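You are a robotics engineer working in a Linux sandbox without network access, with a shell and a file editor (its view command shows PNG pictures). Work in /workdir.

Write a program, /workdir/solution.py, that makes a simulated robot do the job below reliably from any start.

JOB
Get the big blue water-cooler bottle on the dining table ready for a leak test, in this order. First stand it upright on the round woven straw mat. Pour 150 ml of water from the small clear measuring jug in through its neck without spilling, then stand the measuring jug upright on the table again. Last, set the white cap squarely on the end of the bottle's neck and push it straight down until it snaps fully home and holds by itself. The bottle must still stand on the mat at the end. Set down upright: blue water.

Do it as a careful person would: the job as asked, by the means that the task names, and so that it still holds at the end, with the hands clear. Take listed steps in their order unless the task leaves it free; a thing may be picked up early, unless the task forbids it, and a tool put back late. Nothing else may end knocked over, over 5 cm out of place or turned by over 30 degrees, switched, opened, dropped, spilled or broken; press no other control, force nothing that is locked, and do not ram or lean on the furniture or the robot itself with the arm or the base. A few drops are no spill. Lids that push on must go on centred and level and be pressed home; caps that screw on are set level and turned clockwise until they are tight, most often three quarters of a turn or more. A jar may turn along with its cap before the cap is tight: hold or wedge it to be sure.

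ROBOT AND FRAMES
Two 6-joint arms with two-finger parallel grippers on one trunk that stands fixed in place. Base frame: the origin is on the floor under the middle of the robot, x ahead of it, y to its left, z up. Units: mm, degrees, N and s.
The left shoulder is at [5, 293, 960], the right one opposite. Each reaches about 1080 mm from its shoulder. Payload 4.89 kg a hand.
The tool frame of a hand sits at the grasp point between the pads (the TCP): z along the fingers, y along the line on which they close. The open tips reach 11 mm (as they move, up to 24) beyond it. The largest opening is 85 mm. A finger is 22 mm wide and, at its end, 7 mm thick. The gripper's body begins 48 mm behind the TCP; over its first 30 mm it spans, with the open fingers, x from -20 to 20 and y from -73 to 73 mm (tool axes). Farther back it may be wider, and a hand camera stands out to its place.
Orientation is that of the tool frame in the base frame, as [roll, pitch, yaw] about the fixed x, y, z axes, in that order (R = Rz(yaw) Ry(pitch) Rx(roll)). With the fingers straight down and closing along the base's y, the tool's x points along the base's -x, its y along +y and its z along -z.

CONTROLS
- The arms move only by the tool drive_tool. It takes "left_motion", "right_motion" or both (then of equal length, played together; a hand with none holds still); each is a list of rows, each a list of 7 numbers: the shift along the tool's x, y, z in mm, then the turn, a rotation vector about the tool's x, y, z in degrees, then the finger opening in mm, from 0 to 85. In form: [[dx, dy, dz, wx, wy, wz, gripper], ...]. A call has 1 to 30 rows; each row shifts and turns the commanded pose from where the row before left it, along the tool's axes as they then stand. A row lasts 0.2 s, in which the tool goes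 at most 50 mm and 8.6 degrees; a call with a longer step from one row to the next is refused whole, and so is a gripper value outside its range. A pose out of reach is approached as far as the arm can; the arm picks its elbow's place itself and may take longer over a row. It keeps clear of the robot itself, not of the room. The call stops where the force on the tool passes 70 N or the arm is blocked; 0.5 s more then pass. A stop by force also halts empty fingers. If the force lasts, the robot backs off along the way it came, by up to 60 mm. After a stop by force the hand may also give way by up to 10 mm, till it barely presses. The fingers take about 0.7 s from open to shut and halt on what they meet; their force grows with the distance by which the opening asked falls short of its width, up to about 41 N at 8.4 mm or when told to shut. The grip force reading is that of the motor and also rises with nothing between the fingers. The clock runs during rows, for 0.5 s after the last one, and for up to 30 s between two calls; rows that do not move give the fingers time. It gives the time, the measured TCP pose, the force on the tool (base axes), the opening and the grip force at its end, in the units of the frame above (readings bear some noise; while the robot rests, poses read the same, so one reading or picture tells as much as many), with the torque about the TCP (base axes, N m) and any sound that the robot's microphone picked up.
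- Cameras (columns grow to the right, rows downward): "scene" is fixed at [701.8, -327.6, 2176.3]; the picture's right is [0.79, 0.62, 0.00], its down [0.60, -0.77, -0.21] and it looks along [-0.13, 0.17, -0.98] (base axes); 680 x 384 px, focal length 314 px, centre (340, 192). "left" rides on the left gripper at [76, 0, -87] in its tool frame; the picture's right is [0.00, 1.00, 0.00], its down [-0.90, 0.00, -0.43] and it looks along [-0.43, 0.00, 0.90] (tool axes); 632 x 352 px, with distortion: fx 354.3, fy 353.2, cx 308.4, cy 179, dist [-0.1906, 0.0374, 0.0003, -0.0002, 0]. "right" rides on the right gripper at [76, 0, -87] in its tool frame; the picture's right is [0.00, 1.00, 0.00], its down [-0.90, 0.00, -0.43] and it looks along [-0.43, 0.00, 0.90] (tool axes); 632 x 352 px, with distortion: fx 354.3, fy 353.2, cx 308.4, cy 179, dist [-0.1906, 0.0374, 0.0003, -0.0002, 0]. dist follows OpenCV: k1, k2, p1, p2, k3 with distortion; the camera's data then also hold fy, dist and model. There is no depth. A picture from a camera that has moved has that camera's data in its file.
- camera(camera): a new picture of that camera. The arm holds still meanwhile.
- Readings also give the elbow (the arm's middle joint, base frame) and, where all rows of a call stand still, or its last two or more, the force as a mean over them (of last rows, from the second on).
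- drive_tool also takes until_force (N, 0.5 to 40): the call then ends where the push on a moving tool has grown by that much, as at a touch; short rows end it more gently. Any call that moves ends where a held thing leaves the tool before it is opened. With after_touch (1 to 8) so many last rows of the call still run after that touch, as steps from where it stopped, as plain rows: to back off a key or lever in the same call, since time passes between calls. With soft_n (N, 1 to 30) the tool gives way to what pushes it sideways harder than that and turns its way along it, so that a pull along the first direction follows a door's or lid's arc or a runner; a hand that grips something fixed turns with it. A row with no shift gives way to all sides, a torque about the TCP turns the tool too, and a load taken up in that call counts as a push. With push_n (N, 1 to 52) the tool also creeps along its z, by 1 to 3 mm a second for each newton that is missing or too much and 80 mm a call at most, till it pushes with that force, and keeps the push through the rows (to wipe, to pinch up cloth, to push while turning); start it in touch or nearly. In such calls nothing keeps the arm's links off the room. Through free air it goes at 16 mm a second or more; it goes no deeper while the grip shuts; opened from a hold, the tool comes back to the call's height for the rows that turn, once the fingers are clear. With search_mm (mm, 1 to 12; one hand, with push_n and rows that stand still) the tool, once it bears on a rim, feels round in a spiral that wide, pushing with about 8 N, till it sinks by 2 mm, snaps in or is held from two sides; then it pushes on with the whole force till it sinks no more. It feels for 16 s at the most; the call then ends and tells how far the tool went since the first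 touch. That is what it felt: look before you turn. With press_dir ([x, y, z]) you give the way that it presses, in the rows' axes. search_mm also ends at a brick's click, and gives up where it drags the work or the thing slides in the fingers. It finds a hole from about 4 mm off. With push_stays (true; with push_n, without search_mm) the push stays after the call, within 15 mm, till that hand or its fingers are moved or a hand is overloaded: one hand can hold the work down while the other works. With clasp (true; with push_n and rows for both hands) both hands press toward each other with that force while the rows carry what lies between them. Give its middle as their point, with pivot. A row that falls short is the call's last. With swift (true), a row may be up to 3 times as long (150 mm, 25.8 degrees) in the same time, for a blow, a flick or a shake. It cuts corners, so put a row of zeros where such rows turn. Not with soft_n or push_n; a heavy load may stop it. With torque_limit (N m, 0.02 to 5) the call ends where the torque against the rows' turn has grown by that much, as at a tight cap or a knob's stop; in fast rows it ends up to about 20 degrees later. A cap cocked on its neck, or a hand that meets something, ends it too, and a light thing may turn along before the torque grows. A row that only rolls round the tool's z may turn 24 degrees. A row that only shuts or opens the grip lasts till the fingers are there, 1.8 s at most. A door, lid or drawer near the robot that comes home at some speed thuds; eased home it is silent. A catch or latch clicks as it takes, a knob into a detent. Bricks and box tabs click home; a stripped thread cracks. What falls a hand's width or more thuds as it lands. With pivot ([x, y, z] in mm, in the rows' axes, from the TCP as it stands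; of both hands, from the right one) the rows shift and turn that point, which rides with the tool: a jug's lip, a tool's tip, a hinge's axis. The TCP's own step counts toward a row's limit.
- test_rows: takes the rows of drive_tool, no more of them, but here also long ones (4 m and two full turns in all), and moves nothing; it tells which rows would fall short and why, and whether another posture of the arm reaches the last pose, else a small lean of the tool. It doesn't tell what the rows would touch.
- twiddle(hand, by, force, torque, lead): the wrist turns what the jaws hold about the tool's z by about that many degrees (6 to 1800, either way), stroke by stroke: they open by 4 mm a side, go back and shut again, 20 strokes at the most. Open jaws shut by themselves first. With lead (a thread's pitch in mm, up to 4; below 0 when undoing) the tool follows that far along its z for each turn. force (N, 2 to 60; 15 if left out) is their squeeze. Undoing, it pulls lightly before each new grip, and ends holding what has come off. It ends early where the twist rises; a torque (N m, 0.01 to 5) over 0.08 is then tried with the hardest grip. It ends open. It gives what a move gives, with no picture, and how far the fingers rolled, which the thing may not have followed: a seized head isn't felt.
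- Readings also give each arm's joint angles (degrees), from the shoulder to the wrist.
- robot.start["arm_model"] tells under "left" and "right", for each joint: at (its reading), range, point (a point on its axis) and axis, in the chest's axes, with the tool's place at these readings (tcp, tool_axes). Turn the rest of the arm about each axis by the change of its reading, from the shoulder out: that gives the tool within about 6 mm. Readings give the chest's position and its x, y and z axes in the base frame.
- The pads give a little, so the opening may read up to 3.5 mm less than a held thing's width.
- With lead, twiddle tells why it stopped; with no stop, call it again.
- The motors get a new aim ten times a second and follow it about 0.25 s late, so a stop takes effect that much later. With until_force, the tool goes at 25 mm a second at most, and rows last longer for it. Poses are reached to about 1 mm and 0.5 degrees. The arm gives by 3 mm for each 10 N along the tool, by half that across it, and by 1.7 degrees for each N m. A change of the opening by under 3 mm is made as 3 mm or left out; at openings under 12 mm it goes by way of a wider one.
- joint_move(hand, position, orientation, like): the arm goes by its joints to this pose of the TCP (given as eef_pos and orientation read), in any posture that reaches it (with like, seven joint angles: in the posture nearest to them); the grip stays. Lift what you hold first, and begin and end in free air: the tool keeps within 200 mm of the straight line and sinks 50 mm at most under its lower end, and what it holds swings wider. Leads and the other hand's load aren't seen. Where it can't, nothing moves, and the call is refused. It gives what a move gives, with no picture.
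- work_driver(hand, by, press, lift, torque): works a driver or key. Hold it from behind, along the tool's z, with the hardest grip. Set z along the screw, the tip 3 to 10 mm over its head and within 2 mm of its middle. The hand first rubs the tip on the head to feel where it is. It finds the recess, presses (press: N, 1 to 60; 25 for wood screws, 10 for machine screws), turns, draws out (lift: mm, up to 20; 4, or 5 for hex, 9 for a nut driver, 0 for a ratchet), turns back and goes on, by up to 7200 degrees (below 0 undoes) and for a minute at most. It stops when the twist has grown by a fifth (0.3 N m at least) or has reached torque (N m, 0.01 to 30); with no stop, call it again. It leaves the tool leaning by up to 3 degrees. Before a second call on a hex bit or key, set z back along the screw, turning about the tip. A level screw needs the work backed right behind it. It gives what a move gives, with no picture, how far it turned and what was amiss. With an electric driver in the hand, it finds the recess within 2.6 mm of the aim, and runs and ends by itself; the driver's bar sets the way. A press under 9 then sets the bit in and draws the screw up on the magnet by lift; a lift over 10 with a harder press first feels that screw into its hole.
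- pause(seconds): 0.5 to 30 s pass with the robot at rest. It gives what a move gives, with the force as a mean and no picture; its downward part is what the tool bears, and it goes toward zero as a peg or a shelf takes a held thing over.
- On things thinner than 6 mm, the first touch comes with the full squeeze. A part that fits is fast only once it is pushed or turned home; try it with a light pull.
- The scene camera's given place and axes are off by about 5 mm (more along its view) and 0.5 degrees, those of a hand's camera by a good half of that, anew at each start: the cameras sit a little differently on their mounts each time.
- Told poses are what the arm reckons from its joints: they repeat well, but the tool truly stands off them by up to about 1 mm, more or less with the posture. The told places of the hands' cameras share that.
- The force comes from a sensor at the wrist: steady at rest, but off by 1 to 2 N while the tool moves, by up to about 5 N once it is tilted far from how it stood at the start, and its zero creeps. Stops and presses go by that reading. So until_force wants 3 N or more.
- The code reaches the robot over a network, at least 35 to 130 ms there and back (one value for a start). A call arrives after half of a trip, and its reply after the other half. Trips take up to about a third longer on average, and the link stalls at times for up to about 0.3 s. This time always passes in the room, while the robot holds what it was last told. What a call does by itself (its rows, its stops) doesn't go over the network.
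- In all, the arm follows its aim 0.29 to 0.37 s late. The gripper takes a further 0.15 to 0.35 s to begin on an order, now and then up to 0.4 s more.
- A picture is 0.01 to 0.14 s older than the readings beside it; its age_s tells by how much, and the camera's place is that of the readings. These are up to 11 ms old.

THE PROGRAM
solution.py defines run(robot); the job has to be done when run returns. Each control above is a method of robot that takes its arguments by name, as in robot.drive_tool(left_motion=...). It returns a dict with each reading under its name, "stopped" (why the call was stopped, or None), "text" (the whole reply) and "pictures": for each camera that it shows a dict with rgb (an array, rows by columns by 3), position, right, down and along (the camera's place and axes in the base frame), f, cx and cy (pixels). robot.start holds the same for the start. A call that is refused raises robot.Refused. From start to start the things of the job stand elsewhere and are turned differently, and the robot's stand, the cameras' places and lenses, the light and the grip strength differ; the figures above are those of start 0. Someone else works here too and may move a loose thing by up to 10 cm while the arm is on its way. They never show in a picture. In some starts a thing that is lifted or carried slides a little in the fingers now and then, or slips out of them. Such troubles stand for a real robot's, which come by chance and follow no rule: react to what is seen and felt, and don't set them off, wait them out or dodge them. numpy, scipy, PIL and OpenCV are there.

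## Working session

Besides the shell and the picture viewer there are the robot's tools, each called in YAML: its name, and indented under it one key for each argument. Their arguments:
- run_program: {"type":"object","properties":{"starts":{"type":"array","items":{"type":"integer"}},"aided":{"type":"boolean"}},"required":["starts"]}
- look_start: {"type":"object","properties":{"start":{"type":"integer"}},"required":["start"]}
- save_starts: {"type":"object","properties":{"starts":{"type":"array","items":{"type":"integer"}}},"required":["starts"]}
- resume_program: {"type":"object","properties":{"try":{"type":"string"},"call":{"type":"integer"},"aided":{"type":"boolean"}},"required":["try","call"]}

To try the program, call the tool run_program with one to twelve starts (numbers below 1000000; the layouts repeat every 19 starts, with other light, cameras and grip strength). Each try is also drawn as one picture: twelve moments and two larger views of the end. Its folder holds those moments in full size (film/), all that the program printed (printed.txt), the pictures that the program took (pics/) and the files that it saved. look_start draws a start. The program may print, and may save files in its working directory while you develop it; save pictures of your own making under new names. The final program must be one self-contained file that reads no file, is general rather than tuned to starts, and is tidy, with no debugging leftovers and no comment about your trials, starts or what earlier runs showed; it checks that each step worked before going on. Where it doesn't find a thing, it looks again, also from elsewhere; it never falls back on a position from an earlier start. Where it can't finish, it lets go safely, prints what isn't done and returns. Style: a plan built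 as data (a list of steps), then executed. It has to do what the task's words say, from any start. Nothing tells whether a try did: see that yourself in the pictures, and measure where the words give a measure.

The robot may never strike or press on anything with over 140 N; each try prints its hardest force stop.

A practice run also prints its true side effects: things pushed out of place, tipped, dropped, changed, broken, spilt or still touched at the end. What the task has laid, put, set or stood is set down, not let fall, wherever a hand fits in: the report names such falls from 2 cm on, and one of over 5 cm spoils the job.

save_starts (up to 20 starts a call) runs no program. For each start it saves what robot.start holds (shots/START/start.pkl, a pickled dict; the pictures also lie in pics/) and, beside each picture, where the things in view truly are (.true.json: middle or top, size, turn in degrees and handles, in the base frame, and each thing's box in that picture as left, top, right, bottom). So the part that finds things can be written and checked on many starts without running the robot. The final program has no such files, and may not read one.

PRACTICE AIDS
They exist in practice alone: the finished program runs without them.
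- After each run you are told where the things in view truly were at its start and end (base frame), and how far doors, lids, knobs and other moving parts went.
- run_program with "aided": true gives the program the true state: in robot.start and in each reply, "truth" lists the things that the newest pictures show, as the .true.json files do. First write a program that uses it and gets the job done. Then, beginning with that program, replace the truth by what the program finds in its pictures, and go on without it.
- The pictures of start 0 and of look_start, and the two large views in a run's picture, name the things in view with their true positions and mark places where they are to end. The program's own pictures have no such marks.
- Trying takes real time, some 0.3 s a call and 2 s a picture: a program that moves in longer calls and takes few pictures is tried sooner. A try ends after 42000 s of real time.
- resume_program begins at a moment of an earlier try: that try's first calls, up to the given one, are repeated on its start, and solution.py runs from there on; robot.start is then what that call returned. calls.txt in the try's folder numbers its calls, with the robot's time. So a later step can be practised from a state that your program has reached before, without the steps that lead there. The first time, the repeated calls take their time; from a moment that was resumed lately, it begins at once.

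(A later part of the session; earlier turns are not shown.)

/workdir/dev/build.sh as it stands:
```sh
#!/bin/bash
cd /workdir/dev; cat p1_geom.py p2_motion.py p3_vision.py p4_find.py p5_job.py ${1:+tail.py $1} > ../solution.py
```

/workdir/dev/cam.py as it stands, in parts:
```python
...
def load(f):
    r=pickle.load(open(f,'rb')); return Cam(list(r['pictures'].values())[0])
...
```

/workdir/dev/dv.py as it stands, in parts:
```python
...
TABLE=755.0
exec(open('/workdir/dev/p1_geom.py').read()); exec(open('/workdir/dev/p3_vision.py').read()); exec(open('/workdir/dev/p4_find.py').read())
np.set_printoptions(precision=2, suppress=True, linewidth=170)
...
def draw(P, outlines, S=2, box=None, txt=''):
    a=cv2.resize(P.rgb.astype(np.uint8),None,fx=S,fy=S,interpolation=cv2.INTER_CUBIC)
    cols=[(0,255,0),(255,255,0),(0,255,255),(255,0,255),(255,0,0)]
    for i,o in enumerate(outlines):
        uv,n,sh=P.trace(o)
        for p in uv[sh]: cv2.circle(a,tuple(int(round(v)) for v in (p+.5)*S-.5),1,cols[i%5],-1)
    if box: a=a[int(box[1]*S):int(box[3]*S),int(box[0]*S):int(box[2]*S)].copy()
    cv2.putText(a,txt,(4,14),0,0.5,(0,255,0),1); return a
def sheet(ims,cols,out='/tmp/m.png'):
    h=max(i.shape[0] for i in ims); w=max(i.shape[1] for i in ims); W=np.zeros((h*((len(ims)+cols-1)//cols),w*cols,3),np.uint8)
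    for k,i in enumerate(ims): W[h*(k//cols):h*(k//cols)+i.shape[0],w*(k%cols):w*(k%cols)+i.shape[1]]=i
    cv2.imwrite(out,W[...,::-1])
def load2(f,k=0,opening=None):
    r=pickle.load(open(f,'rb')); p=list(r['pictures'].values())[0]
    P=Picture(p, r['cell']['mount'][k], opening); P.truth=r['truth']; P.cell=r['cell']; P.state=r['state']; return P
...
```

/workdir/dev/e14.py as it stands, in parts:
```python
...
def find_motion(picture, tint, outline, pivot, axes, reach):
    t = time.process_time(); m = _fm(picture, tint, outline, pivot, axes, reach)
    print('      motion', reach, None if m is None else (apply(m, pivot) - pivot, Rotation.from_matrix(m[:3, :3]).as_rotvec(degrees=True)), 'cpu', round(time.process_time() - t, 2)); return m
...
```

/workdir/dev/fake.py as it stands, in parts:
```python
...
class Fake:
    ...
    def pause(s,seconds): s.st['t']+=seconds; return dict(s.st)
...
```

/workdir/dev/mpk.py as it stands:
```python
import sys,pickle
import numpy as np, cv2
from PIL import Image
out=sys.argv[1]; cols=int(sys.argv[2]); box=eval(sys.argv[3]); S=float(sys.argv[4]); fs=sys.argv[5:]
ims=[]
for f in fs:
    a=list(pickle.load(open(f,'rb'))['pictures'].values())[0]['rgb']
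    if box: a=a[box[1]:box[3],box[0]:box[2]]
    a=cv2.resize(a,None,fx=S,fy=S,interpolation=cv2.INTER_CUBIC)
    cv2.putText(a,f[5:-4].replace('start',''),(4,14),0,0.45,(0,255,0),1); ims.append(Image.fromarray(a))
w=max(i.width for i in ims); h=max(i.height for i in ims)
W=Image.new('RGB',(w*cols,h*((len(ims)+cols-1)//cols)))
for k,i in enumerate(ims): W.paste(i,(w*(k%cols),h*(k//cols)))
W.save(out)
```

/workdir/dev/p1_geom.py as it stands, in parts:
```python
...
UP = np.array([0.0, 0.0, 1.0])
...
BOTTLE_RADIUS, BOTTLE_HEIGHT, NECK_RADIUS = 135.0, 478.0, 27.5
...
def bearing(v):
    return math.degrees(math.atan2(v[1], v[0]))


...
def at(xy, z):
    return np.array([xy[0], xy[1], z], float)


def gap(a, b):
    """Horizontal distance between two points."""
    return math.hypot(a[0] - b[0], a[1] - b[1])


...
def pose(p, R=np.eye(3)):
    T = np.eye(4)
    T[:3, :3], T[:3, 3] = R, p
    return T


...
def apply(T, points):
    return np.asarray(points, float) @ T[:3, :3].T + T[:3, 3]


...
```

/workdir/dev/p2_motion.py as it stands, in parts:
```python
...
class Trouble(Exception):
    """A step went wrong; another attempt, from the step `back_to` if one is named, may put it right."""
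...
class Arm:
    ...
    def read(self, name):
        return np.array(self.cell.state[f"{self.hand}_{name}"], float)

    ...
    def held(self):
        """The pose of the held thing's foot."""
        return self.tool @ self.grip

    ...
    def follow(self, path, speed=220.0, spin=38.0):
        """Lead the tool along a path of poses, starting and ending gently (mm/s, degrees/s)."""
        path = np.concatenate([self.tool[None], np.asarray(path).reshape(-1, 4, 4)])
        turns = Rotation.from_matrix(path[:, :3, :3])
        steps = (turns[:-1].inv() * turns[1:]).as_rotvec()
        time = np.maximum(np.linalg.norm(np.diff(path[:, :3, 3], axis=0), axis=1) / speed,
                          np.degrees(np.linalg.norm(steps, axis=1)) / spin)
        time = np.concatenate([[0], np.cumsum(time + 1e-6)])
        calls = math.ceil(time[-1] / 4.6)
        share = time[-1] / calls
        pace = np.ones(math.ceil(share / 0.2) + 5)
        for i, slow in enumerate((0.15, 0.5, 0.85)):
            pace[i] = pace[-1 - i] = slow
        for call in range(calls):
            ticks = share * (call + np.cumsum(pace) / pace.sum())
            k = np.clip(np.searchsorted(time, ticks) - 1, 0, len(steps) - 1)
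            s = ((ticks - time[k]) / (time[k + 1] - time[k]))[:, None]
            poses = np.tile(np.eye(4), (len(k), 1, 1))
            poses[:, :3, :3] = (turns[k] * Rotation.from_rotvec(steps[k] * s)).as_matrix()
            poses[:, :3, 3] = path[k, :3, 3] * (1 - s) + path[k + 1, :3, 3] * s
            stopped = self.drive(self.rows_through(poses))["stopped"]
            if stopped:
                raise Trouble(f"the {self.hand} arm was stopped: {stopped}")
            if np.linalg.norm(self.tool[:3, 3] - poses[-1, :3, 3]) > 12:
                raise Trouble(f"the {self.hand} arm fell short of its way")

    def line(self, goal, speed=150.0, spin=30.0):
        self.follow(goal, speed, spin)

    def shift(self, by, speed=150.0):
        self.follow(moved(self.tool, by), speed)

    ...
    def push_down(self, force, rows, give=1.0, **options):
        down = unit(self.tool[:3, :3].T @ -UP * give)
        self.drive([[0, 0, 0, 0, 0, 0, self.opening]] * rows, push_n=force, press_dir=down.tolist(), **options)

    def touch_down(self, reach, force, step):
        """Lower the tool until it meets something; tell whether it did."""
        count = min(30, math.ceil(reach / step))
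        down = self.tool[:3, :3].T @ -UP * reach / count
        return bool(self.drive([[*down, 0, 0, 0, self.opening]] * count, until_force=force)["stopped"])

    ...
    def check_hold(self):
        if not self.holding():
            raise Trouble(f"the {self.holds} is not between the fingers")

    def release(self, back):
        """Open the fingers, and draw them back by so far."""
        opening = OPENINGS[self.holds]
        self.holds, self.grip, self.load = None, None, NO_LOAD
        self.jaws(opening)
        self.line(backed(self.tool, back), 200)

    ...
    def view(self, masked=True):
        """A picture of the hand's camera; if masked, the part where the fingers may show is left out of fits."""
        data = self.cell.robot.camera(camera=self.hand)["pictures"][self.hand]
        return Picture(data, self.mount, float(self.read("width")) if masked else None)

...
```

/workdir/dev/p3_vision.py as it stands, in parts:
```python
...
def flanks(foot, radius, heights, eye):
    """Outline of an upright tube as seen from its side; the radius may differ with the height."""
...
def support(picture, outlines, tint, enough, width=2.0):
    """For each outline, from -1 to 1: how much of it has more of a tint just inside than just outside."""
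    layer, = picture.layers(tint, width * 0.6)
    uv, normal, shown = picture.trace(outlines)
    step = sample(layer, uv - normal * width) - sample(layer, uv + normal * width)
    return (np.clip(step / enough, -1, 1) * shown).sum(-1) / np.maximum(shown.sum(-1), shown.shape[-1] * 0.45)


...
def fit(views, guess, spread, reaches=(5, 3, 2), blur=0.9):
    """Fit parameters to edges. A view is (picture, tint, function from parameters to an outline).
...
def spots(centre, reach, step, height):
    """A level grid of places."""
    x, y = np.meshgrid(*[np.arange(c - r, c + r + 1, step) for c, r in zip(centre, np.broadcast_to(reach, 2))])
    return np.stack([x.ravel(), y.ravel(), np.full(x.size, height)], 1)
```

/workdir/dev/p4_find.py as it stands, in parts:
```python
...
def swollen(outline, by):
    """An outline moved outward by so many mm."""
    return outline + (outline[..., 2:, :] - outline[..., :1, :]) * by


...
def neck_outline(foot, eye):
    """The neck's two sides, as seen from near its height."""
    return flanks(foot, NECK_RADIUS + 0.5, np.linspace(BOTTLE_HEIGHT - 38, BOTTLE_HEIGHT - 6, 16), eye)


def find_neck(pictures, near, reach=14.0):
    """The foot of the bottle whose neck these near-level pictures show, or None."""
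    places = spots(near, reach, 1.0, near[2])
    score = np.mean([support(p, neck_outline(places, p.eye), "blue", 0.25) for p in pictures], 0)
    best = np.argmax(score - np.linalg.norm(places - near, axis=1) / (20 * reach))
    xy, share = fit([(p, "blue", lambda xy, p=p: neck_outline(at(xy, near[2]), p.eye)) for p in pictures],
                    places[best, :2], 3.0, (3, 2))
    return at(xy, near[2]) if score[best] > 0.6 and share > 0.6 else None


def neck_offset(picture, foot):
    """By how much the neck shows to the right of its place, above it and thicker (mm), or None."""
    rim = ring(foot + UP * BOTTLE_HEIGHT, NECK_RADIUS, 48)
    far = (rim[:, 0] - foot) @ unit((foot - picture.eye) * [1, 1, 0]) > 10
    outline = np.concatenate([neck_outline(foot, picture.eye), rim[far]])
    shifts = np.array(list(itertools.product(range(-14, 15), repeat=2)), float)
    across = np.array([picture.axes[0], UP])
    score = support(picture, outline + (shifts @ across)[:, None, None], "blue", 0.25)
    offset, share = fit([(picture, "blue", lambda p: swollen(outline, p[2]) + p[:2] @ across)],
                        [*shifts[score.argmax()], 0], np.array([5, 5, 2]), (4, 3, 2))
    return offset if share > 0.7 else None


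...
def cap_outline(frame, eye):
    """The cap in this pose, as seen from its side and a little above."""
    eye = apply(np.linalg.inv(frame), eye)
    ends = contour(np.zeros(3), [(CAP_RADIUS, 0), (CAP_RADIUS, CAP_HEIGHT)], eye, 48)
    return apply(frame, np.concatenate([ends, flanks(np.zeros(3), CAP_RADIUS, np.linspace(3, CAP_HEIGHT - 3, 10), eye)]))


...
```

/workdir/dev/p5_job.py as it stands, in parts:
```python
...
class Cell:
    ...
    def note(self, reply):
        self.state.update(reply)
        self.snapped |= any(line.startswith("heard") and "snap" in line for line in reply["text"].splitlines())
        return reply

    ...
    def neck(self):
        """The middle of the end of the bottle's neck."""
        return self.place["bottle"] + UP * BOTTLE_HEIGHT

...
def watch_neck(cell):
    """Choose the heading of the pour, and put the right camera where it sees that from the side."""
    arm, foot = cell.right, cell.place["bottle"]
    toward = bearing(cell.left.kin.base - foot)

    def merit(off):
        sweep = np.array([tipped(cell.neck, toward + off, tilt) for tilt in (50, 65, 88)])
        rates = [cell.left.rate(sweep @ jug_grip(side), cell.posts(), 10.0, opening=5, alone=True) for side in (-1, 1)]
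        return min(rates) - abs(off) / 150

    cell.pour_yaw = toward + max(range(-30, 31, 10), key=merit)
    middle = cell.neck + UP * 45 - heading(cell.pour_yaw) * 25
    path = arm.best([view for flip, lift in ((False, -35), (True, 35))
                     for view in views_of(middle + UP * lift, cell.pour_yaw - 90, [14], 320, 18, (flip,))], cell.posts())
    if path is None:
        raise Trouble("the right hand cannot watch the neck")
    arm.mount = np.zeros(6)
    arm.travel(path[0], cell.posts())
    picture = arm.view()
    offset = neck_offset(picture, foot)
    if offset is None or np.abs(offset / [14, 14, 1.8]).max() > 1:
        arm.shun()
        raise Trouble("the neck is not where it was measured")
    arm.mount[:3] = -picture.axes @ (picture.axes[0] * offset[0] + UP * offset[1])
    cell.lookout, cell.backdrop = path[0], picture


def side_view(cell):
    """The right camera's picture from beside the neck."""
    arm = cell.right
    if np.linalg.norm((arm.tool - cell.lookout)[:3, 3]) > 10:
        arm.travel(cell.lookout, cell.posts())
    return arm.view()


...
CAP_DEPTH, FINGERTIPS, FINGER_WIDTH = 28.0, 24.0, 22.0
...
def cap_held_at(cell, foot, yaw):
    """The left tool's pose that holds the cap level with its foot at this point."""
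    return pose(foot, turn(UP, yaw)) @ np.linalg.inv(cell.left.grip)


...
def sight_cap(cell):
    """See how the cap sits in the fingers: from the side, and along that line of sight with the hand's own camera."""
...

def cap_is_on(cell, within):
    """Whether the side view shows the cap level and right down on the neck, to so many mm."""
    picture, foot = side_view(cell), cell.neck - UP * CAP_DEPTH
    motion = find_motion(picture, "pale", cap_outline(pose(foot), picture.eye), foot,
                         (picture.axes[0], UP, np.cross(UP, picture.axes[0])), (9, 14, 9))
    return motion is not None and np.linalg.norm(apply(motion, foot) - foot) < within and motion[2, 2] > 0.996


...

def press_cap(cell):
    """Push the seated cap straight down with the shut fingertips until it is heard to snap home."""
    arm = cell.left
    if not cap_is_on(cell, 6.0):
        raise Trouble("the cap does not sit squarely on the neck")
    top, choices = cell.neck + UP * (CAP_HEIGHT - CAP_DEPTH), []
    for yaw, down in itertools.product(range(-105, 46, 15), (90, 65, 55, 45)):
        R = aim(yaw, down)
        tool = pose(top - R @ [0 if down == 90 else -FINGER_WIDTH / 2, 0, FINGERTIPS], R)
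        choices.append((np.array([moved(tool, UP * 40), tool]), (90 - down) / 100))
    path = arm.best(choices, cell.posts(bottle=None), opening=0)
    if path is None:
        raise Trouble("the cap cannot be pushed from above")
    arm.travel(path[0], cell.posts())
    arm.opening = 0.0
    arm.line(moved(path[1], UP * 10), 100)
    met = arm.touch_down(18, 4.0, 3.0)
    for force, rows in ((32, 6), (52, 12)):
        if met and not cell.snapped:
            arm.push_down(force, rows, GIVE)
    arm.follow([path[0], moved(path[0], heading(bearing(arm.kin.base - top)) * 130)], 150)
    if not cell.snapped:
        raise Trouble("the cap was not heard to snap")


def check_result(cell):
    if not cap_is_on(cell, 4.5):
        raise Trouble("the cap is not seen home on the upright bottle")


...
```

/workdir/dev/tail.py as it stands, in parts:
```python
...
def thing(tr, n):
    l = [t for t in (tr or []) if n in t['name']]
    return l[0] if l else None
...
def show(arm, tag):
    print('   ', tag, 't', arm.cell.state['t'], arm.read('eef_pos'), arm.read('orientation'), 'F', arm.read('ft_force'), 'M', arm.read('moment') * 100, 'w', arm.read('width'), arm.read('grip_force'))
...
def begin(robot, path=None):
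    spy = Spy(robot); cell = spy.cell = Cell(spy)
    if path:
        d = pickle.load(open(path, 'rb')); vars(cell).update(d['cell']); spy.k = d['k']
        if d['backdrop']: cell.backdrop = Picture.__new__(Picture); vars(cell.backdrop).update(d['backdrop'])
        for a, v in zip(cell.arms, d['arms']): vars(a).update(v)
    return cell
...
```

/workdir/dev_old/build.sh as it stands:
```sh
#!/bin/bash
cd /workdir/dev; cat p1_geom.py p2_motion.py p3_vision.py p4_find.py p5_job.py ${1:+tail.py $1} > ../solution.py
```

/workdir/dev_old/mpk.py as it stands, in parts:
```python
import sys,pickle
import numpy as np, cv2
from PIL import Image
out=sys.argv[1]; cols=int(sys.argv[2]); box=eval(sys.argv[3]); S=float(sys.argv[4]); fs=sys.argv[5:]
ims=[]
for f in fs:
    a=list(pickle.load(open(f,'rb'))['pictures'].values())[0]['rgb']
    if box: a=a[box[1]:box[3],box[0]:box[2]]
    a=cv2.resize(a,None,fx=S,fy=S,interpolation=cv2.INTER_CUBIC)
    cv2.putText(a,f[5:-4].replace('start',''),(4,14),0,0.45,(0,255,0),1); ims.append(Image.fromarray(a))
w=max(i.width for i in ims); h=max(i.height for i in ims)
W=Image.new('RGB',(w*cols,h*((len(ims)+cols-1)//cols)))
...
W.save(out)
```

View /workdir/runs/019_start14/film.png

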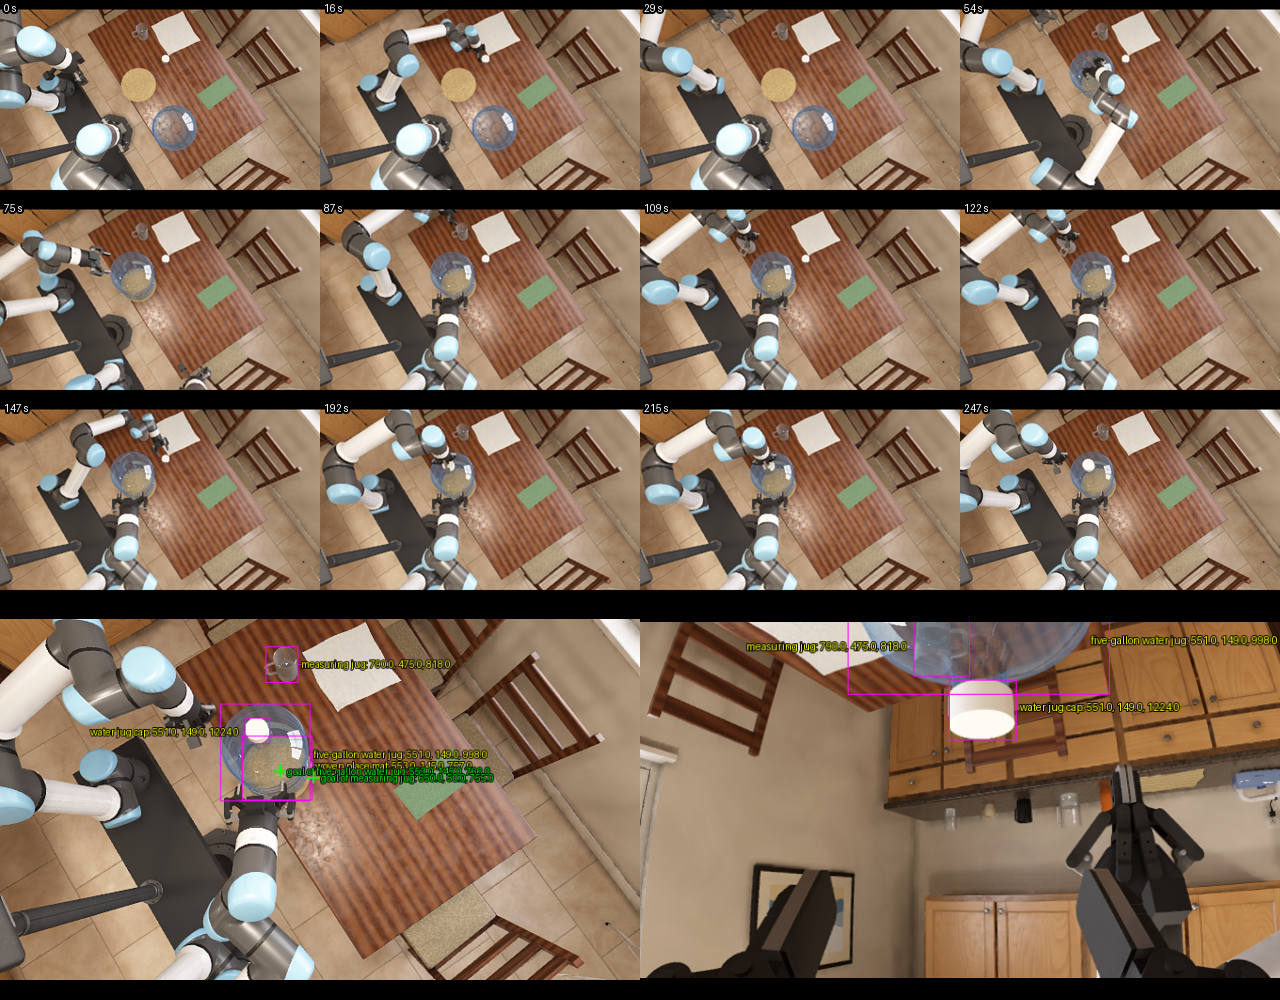

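```bash
cd /workdir; cat > /tmp/t2.py <<'E'
import sys,glob,pickle,numpy as np
sys.path.insert(0,'/workdir'); import solution as S
from scipy.spatial.transform import Rotation
np.set_printoptions(precision=1,suppress=True,linewidth=200)
for n in (0,1,3,6,9,11,14,15,16,17):
    f=sorted(glob.glob(f'runs/019_start{n}/v*_right_bring_jug.pkl'))[-1]; r=pickle.load(open(f,'rb'))
    jug=r['cell']['tool'][0]@r['cell']['grip'][0]; t=S.thing(r['truth'],'measuring')
    print(n,'nominal tilt',np.degrees(np.arccos(jug[2,2])).round(1),'true',t['tilt'],t['centre'],t['foot_top_z'],t.get('handles'),'w',r['state']['left_width'],r['state']['left_grip_force'])
E
python3 /tmp/t2.py | cut -c1-260; grep -B6 -A6 "Could not make" runs/019_start3/printed.txt | cut -c1-200; grep -B3 -A3 "neck is not seen" runs/019_start15/printed.txt | cut -c1-200; ls runs/019_start15 | grep gauge_neck; sed -n '/^5[89]\|^6[0-6]/p' runs/019_start9/calls.txt | cut -c1-160
```

```text
0 nominal tilt 53.7 true 55 [685.0, 65.0, 1286.0] [1190.0, 1382.0] [[719.0, 100.0, 1320.0]] w 2.8 36.1
1 nominal tilt 54.8 true 57 [623.0, 95.0, 1273.0] [1185.0, 1360.0] [[635.0, 152.0, 1260.0]] w 6.5 26.5
3 nominal tilt 50.6 true 53 [720.0, 188.0, 1288.0] [1191.0, 1385.0] [[718.0, 140.0, 1322.0]] w 3.3 33.9
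6 nominal tilt 50.9 true 53 [854.0, 11.0, 1278.0] [1202.0, 1355.0] [[877.0, 65.0, 1289.0]] w 4.9 34.7
9 nominal tilt 51.1 true 53 [633.0, 61.0, 1287.0] [1191.0, 1384.0] [[620.0, 13.0, 1321.0]] w 2.9 30.8
11 nominal tilt 54.5 true 57 [718.0, 53.0, 1284.0] [1205.0, 1362.0] [[745.0, 104.0, 1297.0]] w 5.5 38.4
14 nominal tilt 54.6 true 57 [614.0, 93.0, 1272.0] [1183.0, 1360.0] [[570.0, 56.0, 1258.0]] w 6.4 43.9
15 nominal tilt 51.5 true 54 [670.0, 57.0, 1287.0] [1191.0, 1383.0] [[706.0, 91.0, 1320.0]] w 2.9 24.6
16 nominal tilt 52.9 true 55 [674.0, 238.0, 1288.0] [1191.0, 1385.0] [[701.0, 278.0, 1323.0]] w 2.9 23.6
17 nominal tilt 50.7 true 52 [642.0, 162.0, 1281.0] [1185.0, 1377.0] [[675.0, 199.0, 1314.0]] w 2.7 28.3
find_things call 1 t 0.0 wall 3 {'bottle': [-3.7, -2.4], 'mat': [-4.5, -3.6], 'jug': [-6.1, -1.8]}
true_camera call 8 t 20.8 wall 38 {'bottle': [-3.7, -2.4], 'mat': [-4.5, -3.6], 'cap': [1.0, -1.9], 'jug': [-6.1, -1.8]}
    mount [0.  1.8 4.2 1.  0.3 0.3]
       50.0 ['stopped in row 11 (left hand): the held thing left the tool; the commanded pose is now the measured one']
Could not make room for the bottle: the left arm was stopped: stopped in row 11 (left hand): the held thing left the tool; the commanded pose is now the measured one.
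make_room call 26 t 61.3 wall 125 {'bottle': [-3.7, -2.4], 'mat': [4.2, -3.5], 'jug': [0.9, -1.4]}
Could not stand the bottle on the mat: the bottle did not come up.
       80.4 ["stopped in row 3 (right hand): the force on the tool changed by as much as was asked; the commanded pose now lies on the row's line, as far along as the tool got"]
       107.4 ["stopped in row 9 (right hand): the force on the tool changed by as much as was asked; the commanded pose now lies on the row's line, as far along as the tool got"]
       108.5 ["stopped in row 3 (right hand): the force on the tool changed by as much as was asked; the commanded pose now lies on the row's line, as far along as the tool got"]
place_bottle call 51 t 112.3 wall 258 {'bottle': [10.7, 2.2], 'mat': [4.5, -3.6], 'jug': [0.9, -1.4]}
make_room call 12 t 28.1 wall 52 {'bottle': [1.8, -2.3], 'mat': [-0.0, -0.8], 'jug': [-0.3, -1.7]}
       55.0 ["stopped in row 11 (right hand): the force on the tool changed by as much as was asked; the commanded pose now lies on the row's line, as far along as the tool got"]
place_bottle call 26 t 58.6 wall 126 {'bottle': [-1.8, -4.5], 'mat': [0.1, -0.3], 'jug': [-0.3, -1.7]}
Could not check the bottle on the mat: the neck is not seen over the mat.
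Could not check the bottle on the mat: the neck is not seen over the mat.
gauge_neck call 46 t 109.4 wall 240 {'bottle': [1.4, -4.2], 'mat': [0.1, -0.3], 'jug': [-0.3, -1.7]}
watch_neck call 48 t 114.8 wall 255 {'bottle': [1.4, -4.2], 'mat': [0.1, -0.3], 'jug': [-0.3, -1.7]}
gauge_water call 53 t 128.9 wall 291 {'bottle': [1.4, -4.2], 'mat': [0.1, -0.3], 'cap': [0.4, -1.9], 'jug': [0.4, -2.8]}
st_046_gauge_neck.pkl
v12_left_gauge_neck.pkl
v13_left_gauge_neck.pkl
v14_scene_gauge_neck.pkl
v15_left_gauge_neck.pkl
v16_left_gauge_neck.pkl
v17_scene_gauge_neck.pkl
v18_left_gauge_neck.pkl
v19_left_gauge_neck.pkl
58 140.7 s camera
59 145.3 s drive_tool
60 145.3 s camera
61 149.2 s drive_tool
62 150.5 s drive_tool
63 153.9 s drive_tool
64 155.0 s drive_tool
65 157.1 s drive_tool
66 159.4 s drive_tool
```

```bash
cd /workdir; python3 dev/mpk.py /tmp/m.png 4 None 0.6 $(ls runs/019_start15/v*gauge_neck.pkl | head -8) $(for n in 3 16 17 0; do ls runs/019_start$n/v*_right_bring_jug.pkl | tail -1; done)
```

```text
(no output)
```

View /tmp/m.png

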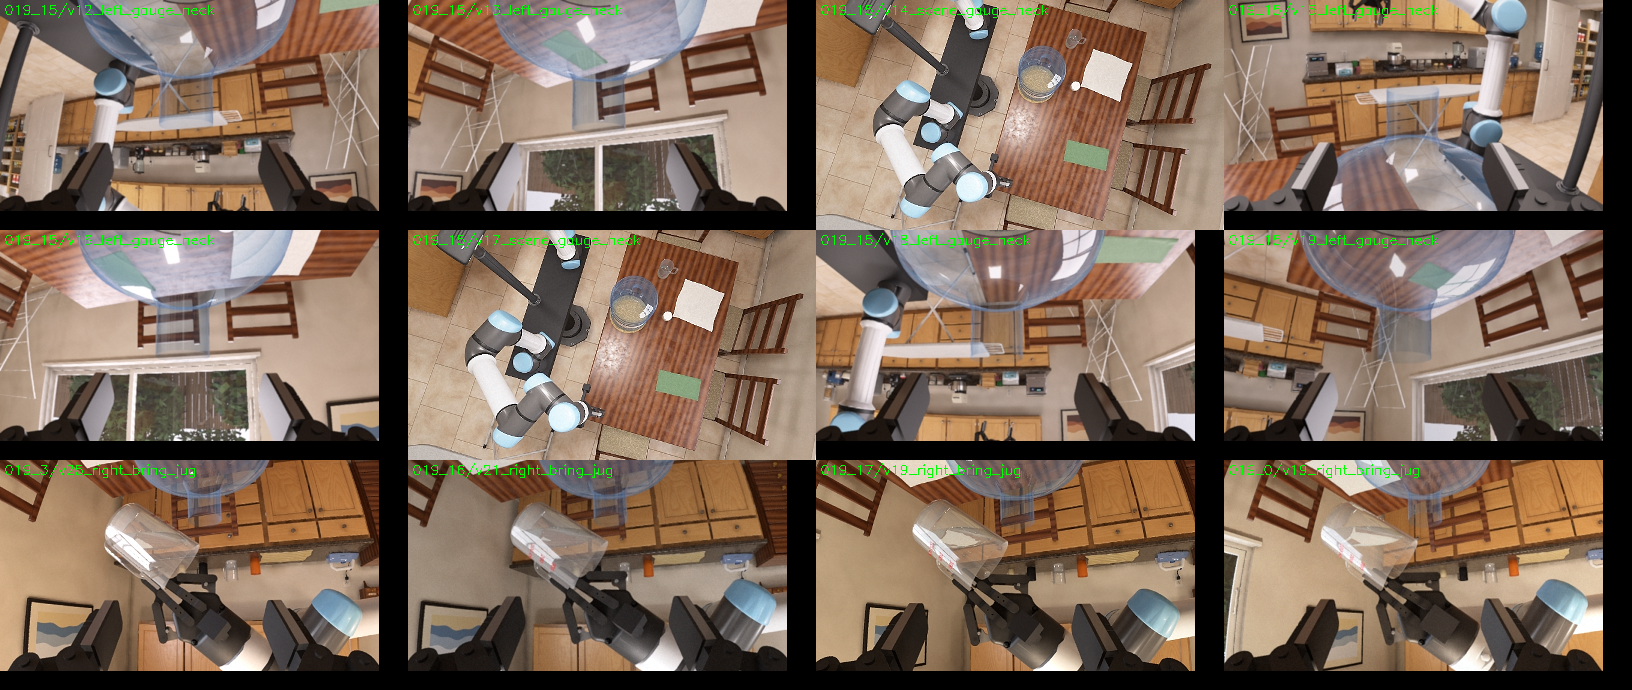

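```bash
cd /workdir; cat > /tmp/t3.py <<'E'
exec(open('/workdir/dev/dv.py').read())
def dbg(pictures, near, reach=14.0):
    places = spots(near, reach, 1.0, near[2])
    sc=[support(p, neck_outline(places, p.eye), "blue", 0.25) for p in pictures]
    score = np.mean(sc, 0)
    best = np.argmax(score - np.linalg.norm(places - near, axis=1) / (20 * reach))
    xy, share = fit([(p, "blue", lambda xy, p=p: neck_outline(at(xy, near[2]), p.eye)) for p in pictures], places[best, :2], 3.0, (3, 2))
    return xy, [round(s[best],2) for s in sc], round(share,2)
ims=[]
for d in sorted(glob.glob('runs/019_*')):
    fs=sorted(glob.glob(d+'/v*left_gauge_neck.pkl'))
    for a,b in zip(fs[::2],fs[1::2]):
        P=[load2(f,0,85) for f in (a,b)]; near=at(P[0].cell['place']['bottle'],759); t=thing(P[0].truth,'gallon')['centre']
        xy,sc,sh=dbg(P,near); print(a[5:21],'near err',(near-t)[:2],'err',xy-t[:2],sc,sh)
        if '15' in d[9:]: ims+=[draw(p,[neck_outline(at(xy,759),p.eye)],3,(230,100,390,250)) for p in P]
sheet(ims,4)
E
python3 /tmp/t3.py
```

```text
019_start0/v12_l near err [0.87 3.03] err [0.68 0.31] [np.float64(0.89), np.float64(0.8)] 0.66
019_start1/v12_l near err [2.19 0.21] err [ 1.1  -2.48] [np.float64(0.94), np.float64(0.96)] 0.86
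019_start11/v12_ near err [-5.84 -1.17] err [-1.18 -1.28] [np.float64(0.91), np.float64(0.9)] 0.64
019_start14/v12_ near err [ 2.93 -3.22] err [ 1.83 -0.04] [np.float64(0.92), np.float64(0.92)] 0.8
019_start15/v12_ near err [-1.81 -4.55] err [ 0.33 -2.69] [np.float64(0.9), np.float64(0.83)] 0.5
019_start15/v15_ near err [5.58 1.68] err [-0.2  -2.76] [np.float64(0.88), np.float64(0.79)] 0.59
019_start15/v18_ near err [5.6  1.79] err [ 1.43 -4.15] [np.float64(0.96), np.float64(0.87)] 0.84
019_start16/v14_ near err [3.18 0.67] err [ 0.19 -2.2 ] [np.float64(0.98), np.float64(0.88)] 0.7
019_start17/v12_ near err [-0.21 -2.02] err [ 1.14 -1.51] [np.float64(0.98), np.float64(0.92)] 0.81
019_start3/v18_l near err [10.71  2.22] err [ 1.78 -1.18] [np.float64(1.0), np.float64(0.96)] 0.77
019_start6/v12_l near err [0.57 4.09] err [2.16 0.51] [np.float64(1.0), np.float64(0.98)] 0.98
019_start9/v12_l near err [8.66 3.03] err [0.33 2.05] [np.float64(0.91), np.float64(0.84)] 0.73
```

View /tmp/m.png

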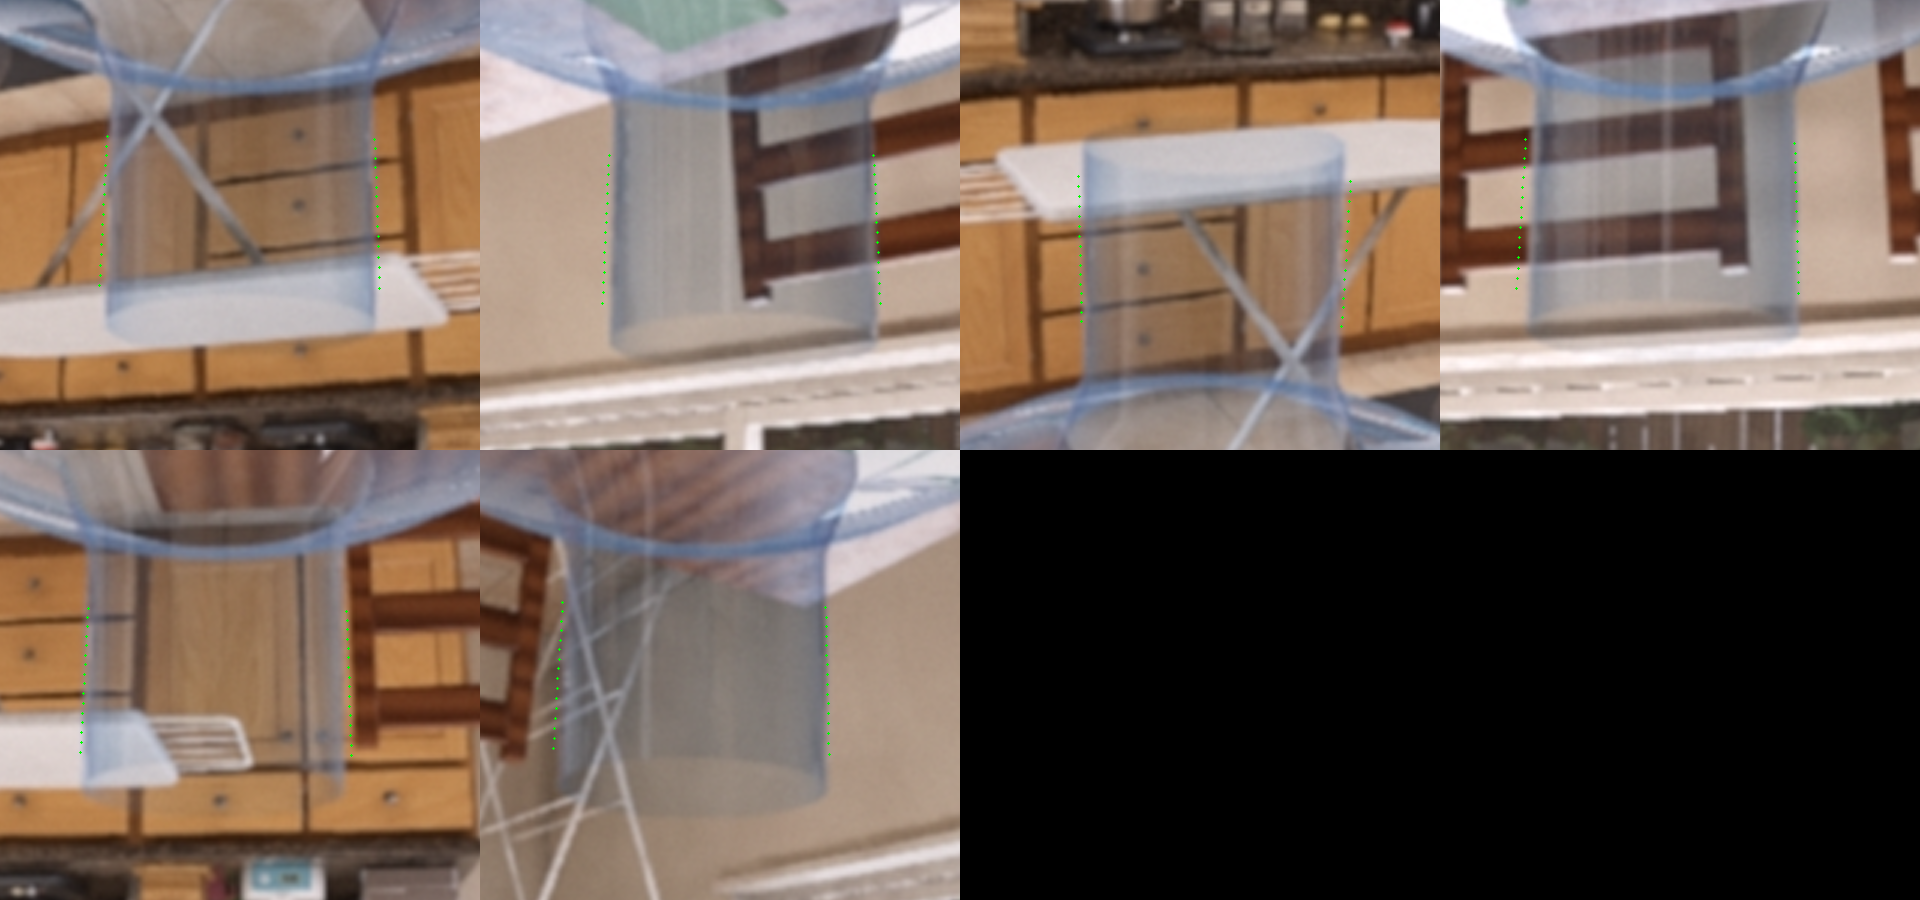

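```bash
cd /workdir/dev; python3 - <<'E'
s=open('p4_find.py').read()
old=s[s.index("def find_neck("):s.index("def neck_offset(")]
new='''def find_neck(pictures, near, reach=20.0):
    """The foot of the bottle whose neck these near-level pictures show, or None."""
    places = spots(near, reach, 1.0, near[2])
    score = np.mean([support(p, neck_outline(places, p.eye), "blue", 0.25) for p in pictures], 0)
    best = np.argmax(score - np.linalg.norm(places - near, axis=1) / (20 * reach))
    views = [(picture, "blue", lambda p, eye=picture.eye, i=i: swollen(neck_outline(at(p, near[2]), eye), p[2 + i]))
             for i, picture in enumerate(pictures)]
    found, share = fit(views, [*places[best, :2]] + [0] * len(views), 3.0, (4, 3, 2))
    return at(found, near[2]) if score[best] > 0.6 and share > 0.6 and np.abs(found[2:]).max() < 2 else None


'''
s=s.replace(old,new)
s=s.replace("return flanks(foot, NECK_RADIUS + 0.5, np","return flanks(foot, NECK_RADIUS, np")
open('p4_find.py','w').write(s)
E
cat > /tmp/t3.py <<'E'
exec(open('/workdir/dev/dv.py').read())
_fit=fit
def fit(*a,**k):
    r=_fit(*a,**k); print('   ',r[0][2:],round(r[1],2),end=' '); return r
for d in sorted(glob.glob('runs/019_*')):
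    fs=sorted(glob.glob(d+'/v*left_gauge_neck.pkl'))
    for a,b in zip(fs[::2],fs[1::2]):
        P=[load2(f,0,85) for f in (a,b)]; near=at(P[0].cell['place']['bottle'],759); t=thing(P[0].truth,'gallon')['centre']
        xy=find_neck(P,near); print(a[5:21],'err',None if xy is None else (xy-t)[:2])
for d in sorted(glob.glob('runs/019_*')):
    for f in sorted(glob.glob(d+'/v*right_watch_neck.pkl')+glob.glob(d+'/v*right_bring_jug.pkl')+glob.glob(d+'/v*right_seat_cap.pkl')):
        P=load2(f,1,85); o=neck_offset(P,P.cell['place']['bottle']); print(f[5:],o)
E
cd ..; python3 /tmp/t3.py
```

```text
    [ 0.28 -0.21] 0.94 019_start0/v12_l err [0.81 0.67]
    [0.37 0.13] 0.91 019_start1/v12_l err [ 1.03 -2.52]
    [ 0.03 -0.04] 1.0 019_start11/v12_ err [-1.19 -0.98]
    [ 0.19 -0.01] 0.92 019_start14/v12_ err [ 1.71 -0.09]
    [-0.03 -0.29] 0.91 019_start15/v12_ err [ 0.68 -2.42]
    [-0.03 -0.37] 0.94 019_start15/v15_ err [ 0.19 -2.05]
    [ 0.65 -0.05] 0.91 019_start15/v18_ err [ 1.41 -3.6 ]
    [-0.14 -0.36] 0.95 019_start16/v14_ err [-0.72 -1.41]
    [0.11 0.03] 0.97 019_start17/v12_ err [ 1.29 -1.3 ]
    [0.04 0.03] 0.98 019_start3/v18_l err [ 1.91 -0.88]
    [0.53 0.23] 1.0 019_start6/v12_l err [2.13 0.47]
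    [ 0.21 -0.17] 0.91 019_start9/v12_l err [0.13 1.97]
    [0.45] 1.0 019_start0/v14_right_watch_neck.pkl [ 0.02 -1.93  0.45]
    [0.48] 1.0 019_start0/v18_right_bring_jug.pkl [-0.   -0.49  0.48]
    [0.46] 1.0 019_start0/v19_right_bring_jug.pkl [-0.08 -0.52  0.46]
    [0.44] 1.0 019_start0/v23_right_seat_cap.pkl [-0.09 -0.35  0.44]
    [0.2] 1.0 019_start1/v14_right_watch_neck.pkl [ 2.32 -2.91  0.2 ]
    [0.19] 1.0 019_start1/v18_right_bring_jug.pkl [ 0.01 -0.23  0.19]
    [0.21] 1.0 019_start1/v19_right_bring_jug.pkl [-0.05 -0.24  0.21]
    [0.19] 1.0 019_start1/v23_right_seat_cap.pkl [-0.   -0.24  0.19]
    [0.24] 1.0 019_start11/v14_right_watch_neck.pkl [ 0.11 -0.6   0.24]
    [0.27] 1.0 019_start11/v18_right_bring_jug.pkl [-0.14 -0.41  0.27]
    [0.26] 1.0 019_start11/v19_right_bring_jug.pkl [-0.14 -0.29  0.26]
    [0.22] 1.0 019_start11/v23_right_seat_cap.pkl [-0.29 -0.35  0.22]
    [0.54] 1.0 019_start14/v14_right_watch_neck.pkl [0.08 1.15 0.54]
    [0.54] 1.0 019_start14/v18_right_bring_jug.pkl [-0.09 -0.52  0.54]
    [0.53] 1.0 019_start14/v19_right_bring_jug.pkl [ 0.02 -0.3   0.53]
    [0.51] 1.0 019_start14/v23_right_seat_cap.pkl [-0.06 -0.35  0.51]
    [0.08] 1.0 019_start15/v20_right_watch_neck.pkl [1.42 3.42 0.08]
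    [0.06] 1.0 019_start15/v24_right_bring_jug.pkl [-0.29 -0.46  0.06]
    [0.07] 1.0 019_start15/v25_right_bring_jug.pkl [-0.18 -0.47  0.07]
    [0.06] 1.0 019_start15/v29_right_seat_cap.pkl [-0.19 -0.39  0.06]
    [0.41] 1.0 019_start16/v16_right_watch_neck.pkl [ 1.67 -1.54  0.41]
    [0.47] 0.76 019_start16/v20_right_bring_jug.pkl [ 0.12 -0.4   0.47]
    [0.41] 1.0 019_start16/v21_right_bring_jug.pkl [ 0.1  -0.33  0.41]
    [0.47] 1.0 019_start16/v25_right_seat_cap.pkl [-0.1  -0.33  0.47]
    [0.45] 1.0 019_start17/v14_right_watch_neck.pkl [ 0.49 -0.33  0.45]
    [0.43] 1.0 019_start17/v18_right_bring_jug.pkl [ 0.   -0.25  0.43]
    [0.41] 1.0 019_start17/v19_right_bring_jug.pkl [ 0.05 -0.32  0.41]
    [0.39] 1.0 019_start17/v23_right_seat_cap.pkl [ 0.   -0.16  0.39]
    [0.42] 1.0 019_start3/v20_right_watch_neck.pkl [ 7.52 -3.17  0.42]
    [0.44] 1.0 019_start3/v24_right_bring_jug.pkl [ 0.29 -0.13  0.44]
    [0.44] 1.0 019_start3/v25_right_bring_jug.pkl [ 0.17 -0.16  0.44]
    [0.45] 1.0 019_start3/v30_right_seat_cap.pkl [ 0.14 -0.13  0.45]
    [0.87] 1.0 019_start6/v14_right_watch_neck.pkl [ 1.51 -3.86  0.87]
    [0.83] 1.0 019_start6/v18_right_bring_jug.pkl [ 0.04 -0.29  0.83]
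    [0.81] 1.0 019_start6/v19_right_bring_jug.pkl [-0.11 -0.37  0.81]
    [0.85] 1.0 019_start6/v23_right_seat_cap.pkl [-0.01 -0.34  0.85]
    [1.38] 1.0 019_start9/v14_right_watch_neck.pkl [ 0.98 -4.8   1.38]
    [1.41] 1.0 019_start9/v18_right_bring_jug.pkl [ 0.17 -0.36  1.41]
    [1.42] 1.0 019_start9/v19_right_bring_jug.pkl [ 0.18 -0.39  1.42]
    [1.39] 1.0 019_start9/v25_right_seat_cap.pkl [ 0.08 -0.36  1.39]
```

```bash
cd /workdir/dev; sed -n '13,24p' ../runs/019_start3/calls.txt | tr '\n' ';'; ls ../runs/019_start3 | head -14 | tr '\n' ' '; python3 - <<'E'
s=open('p5_job.py').read()
s=s.replace("np.abs(offset / [14, 14, 1.8])","np.abs(offset / [14, 14, 2.5])")
old=s[s.index("def cap_is_on("):s.index("def press_cap(")]
new='''def cap_is_on(cell):
    """Whether the side view shows the cap level and right down on the neck of the upright bottle."""
    picture, foot = side_view(cell), cell.neck - UP * CAP_DEPTH
    motion = find_motion(picture, "pale", cap_outline(pose(foot), picture.eye), foot,
                         (picture.axes[0], UP, np.cross(UP, picture.axes[0])), (9, 14, 9))
    if motion is None:
        return False
    seen = apply(motion, foot)
    return gap(seen, foot) < 9 and abs(seen[2] - foot[2]) < 4.5 and motion[2, 2] > 0.996


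def seat_cap(cell):
    """Lower the cap over the neck, feeling round if it bears on the rim, and let go of it."""
    arm = cell.left

    def down():
        return arm.held[2, 3] < cell.neck[2] - CAP_DEPTH + 6

    for aside in ([0, 0, 0], [0, 2.5, 0], [0, -2.5, 0], [2.5, 0, 0]):
        sight_cap(cell)
        arm.line(cap_held_at(cell, cell.neck + UP * 5 + aside, bearing(arm.held[:3, 0])), 80)
        arm.touch_down(CAP_DEPTH + 8, 4.0, 3.0)
        if not down():
            arm.push_down(6, 2, search_mm=7)
        arm.check_hold()
        if down():
            arm.release(60)
            return
        arm.shift(UP * (cell.neck[2] + 40 - arm.held[2, 3]), 60)
    raise Trouble("the cap does not go over the neck", gauge_neck)


'''
s=s.replace(old,new).replace("cap_is_on(cell, 6.0)","cap_is_on(cell)").replace("cap_is_on(cell, 4.5)","cap_is_on(cell)")
open('p5_job.py','w').write(s)
s=open('p2_motion.py').read()
s=s.replace("poses[-1, :3, 3]) > 12:","poses[-1, :3, 3]) > 25:")
open('p2_motion.py','w').write(s)
E
cat > e15.py <<'E'
def run(robot):
    cell = begin(robot, '/workdir/runs/019_start9/st_058_check_amount.pkl'); L = cell.left
    show(L, 'after lift'); L.view(); print(thing(cell.robot.truth, ' cap'))
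    cell.note(cell.robot.pause(seconds=0.5)); show(L, 'later'); L.view(); print(thing(cell.robot.truth, ' cap'))
E
./build.sh e15.py
```

```text
13 34.4 s drive_tool;14 34.5 s camera;15 39.5 s drive_tool;16 39.6 s camera;17 43.4 s drive_tool;18 44.8 s drive_tool;19 47.3 s drive_tool;20 50.0 s drive_tool;21 51.2 s drive_tool;22 53.3 s drive_tool;23 56.6 s drive_tool;24 56.7 s camera;calls.txt film film.png pics printed.txt solution.py st_001_find_things.pkl st_008_true_camera.pkl st_026_make_room.pkl st_051_place_bottle.pkl st_057_gauge_neck.pkl st_059_watch_neck.pkl st_064_gauge_water.pkl st_069_take_jug.pkl 
```

resume_program:
  try: "019_start9"
  call: 63
  aided: true

```text
start 9: the program ran to its end; ended at 155 s after 3 calls; force stops 0; side effects: water jug/cap is still touched; picture: runs/020_start9/film.png
truly, at the start (base frame, mm): five-gallon water jug middle [640.0, -276.0, 994.0], turned 51.0 degrees; woven place mat middle [566.0, 123.0, 757.0], turned 10.0 degrees; measuring jug middle [577.0, 513.0, 818.0], turned -82.0 degrees; dining table top [650.0, 100.0, 755.0], turned 90.0 degrees
truly, at the end (base frame, mm): five-gallon water jug middle [560.0, 121.0, 998.0], turned 53.0 degrees; woven place mat middle [566.0, 123.0, 757.0], turned 10.0 degrees; measuring jug middle [578.0, 513.0, 818.0], turned -86.0 degrees; dining table top [650.0, 100.0, 755.0], turned 90.0 degrees; water jug cap middle [851.0, 250.0, 852.0], turned 90.0 degrees; white napkin middle [1048.0, 400.0, 756.0], its own corners [[1191.0, 230.0, 757.0], [1216.0, 532.0, 756.0], [913.0, 562.0, 758.0], [893.0, 264.0, 755.0]], 100% lying open
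    after lift t 153.9 [850.  252.  868.8] [-179.4  -44.9  -75.4] F [-1.4  0.5 -1.4] M [-18. -21.  21.] w 56.2 1.1
{'name': 'water jug cap', 'centre': [851.0, 250.0, 851.0], 'size': [62.0, 62.0, 32.0], 'yaw': 90.0, 'tilt': 1, 'foot_top_z': [835.0, 868.0]}
    later t 155.0 [850.  252.  868.8] [-179.4  -44.9  -75.4] F [-1.6  0.6 -1.4] M [-20. -24.  23.] w 57.2 5.4
{'name': 'water jug cap', 'centre': [851.0, 250.0, 852.0], 'size': [62.0, 62.0, 32.0], 'yaw': 90.0, 'tilt': 1, 'foot_top_z': [835.0, 868.0]}
```

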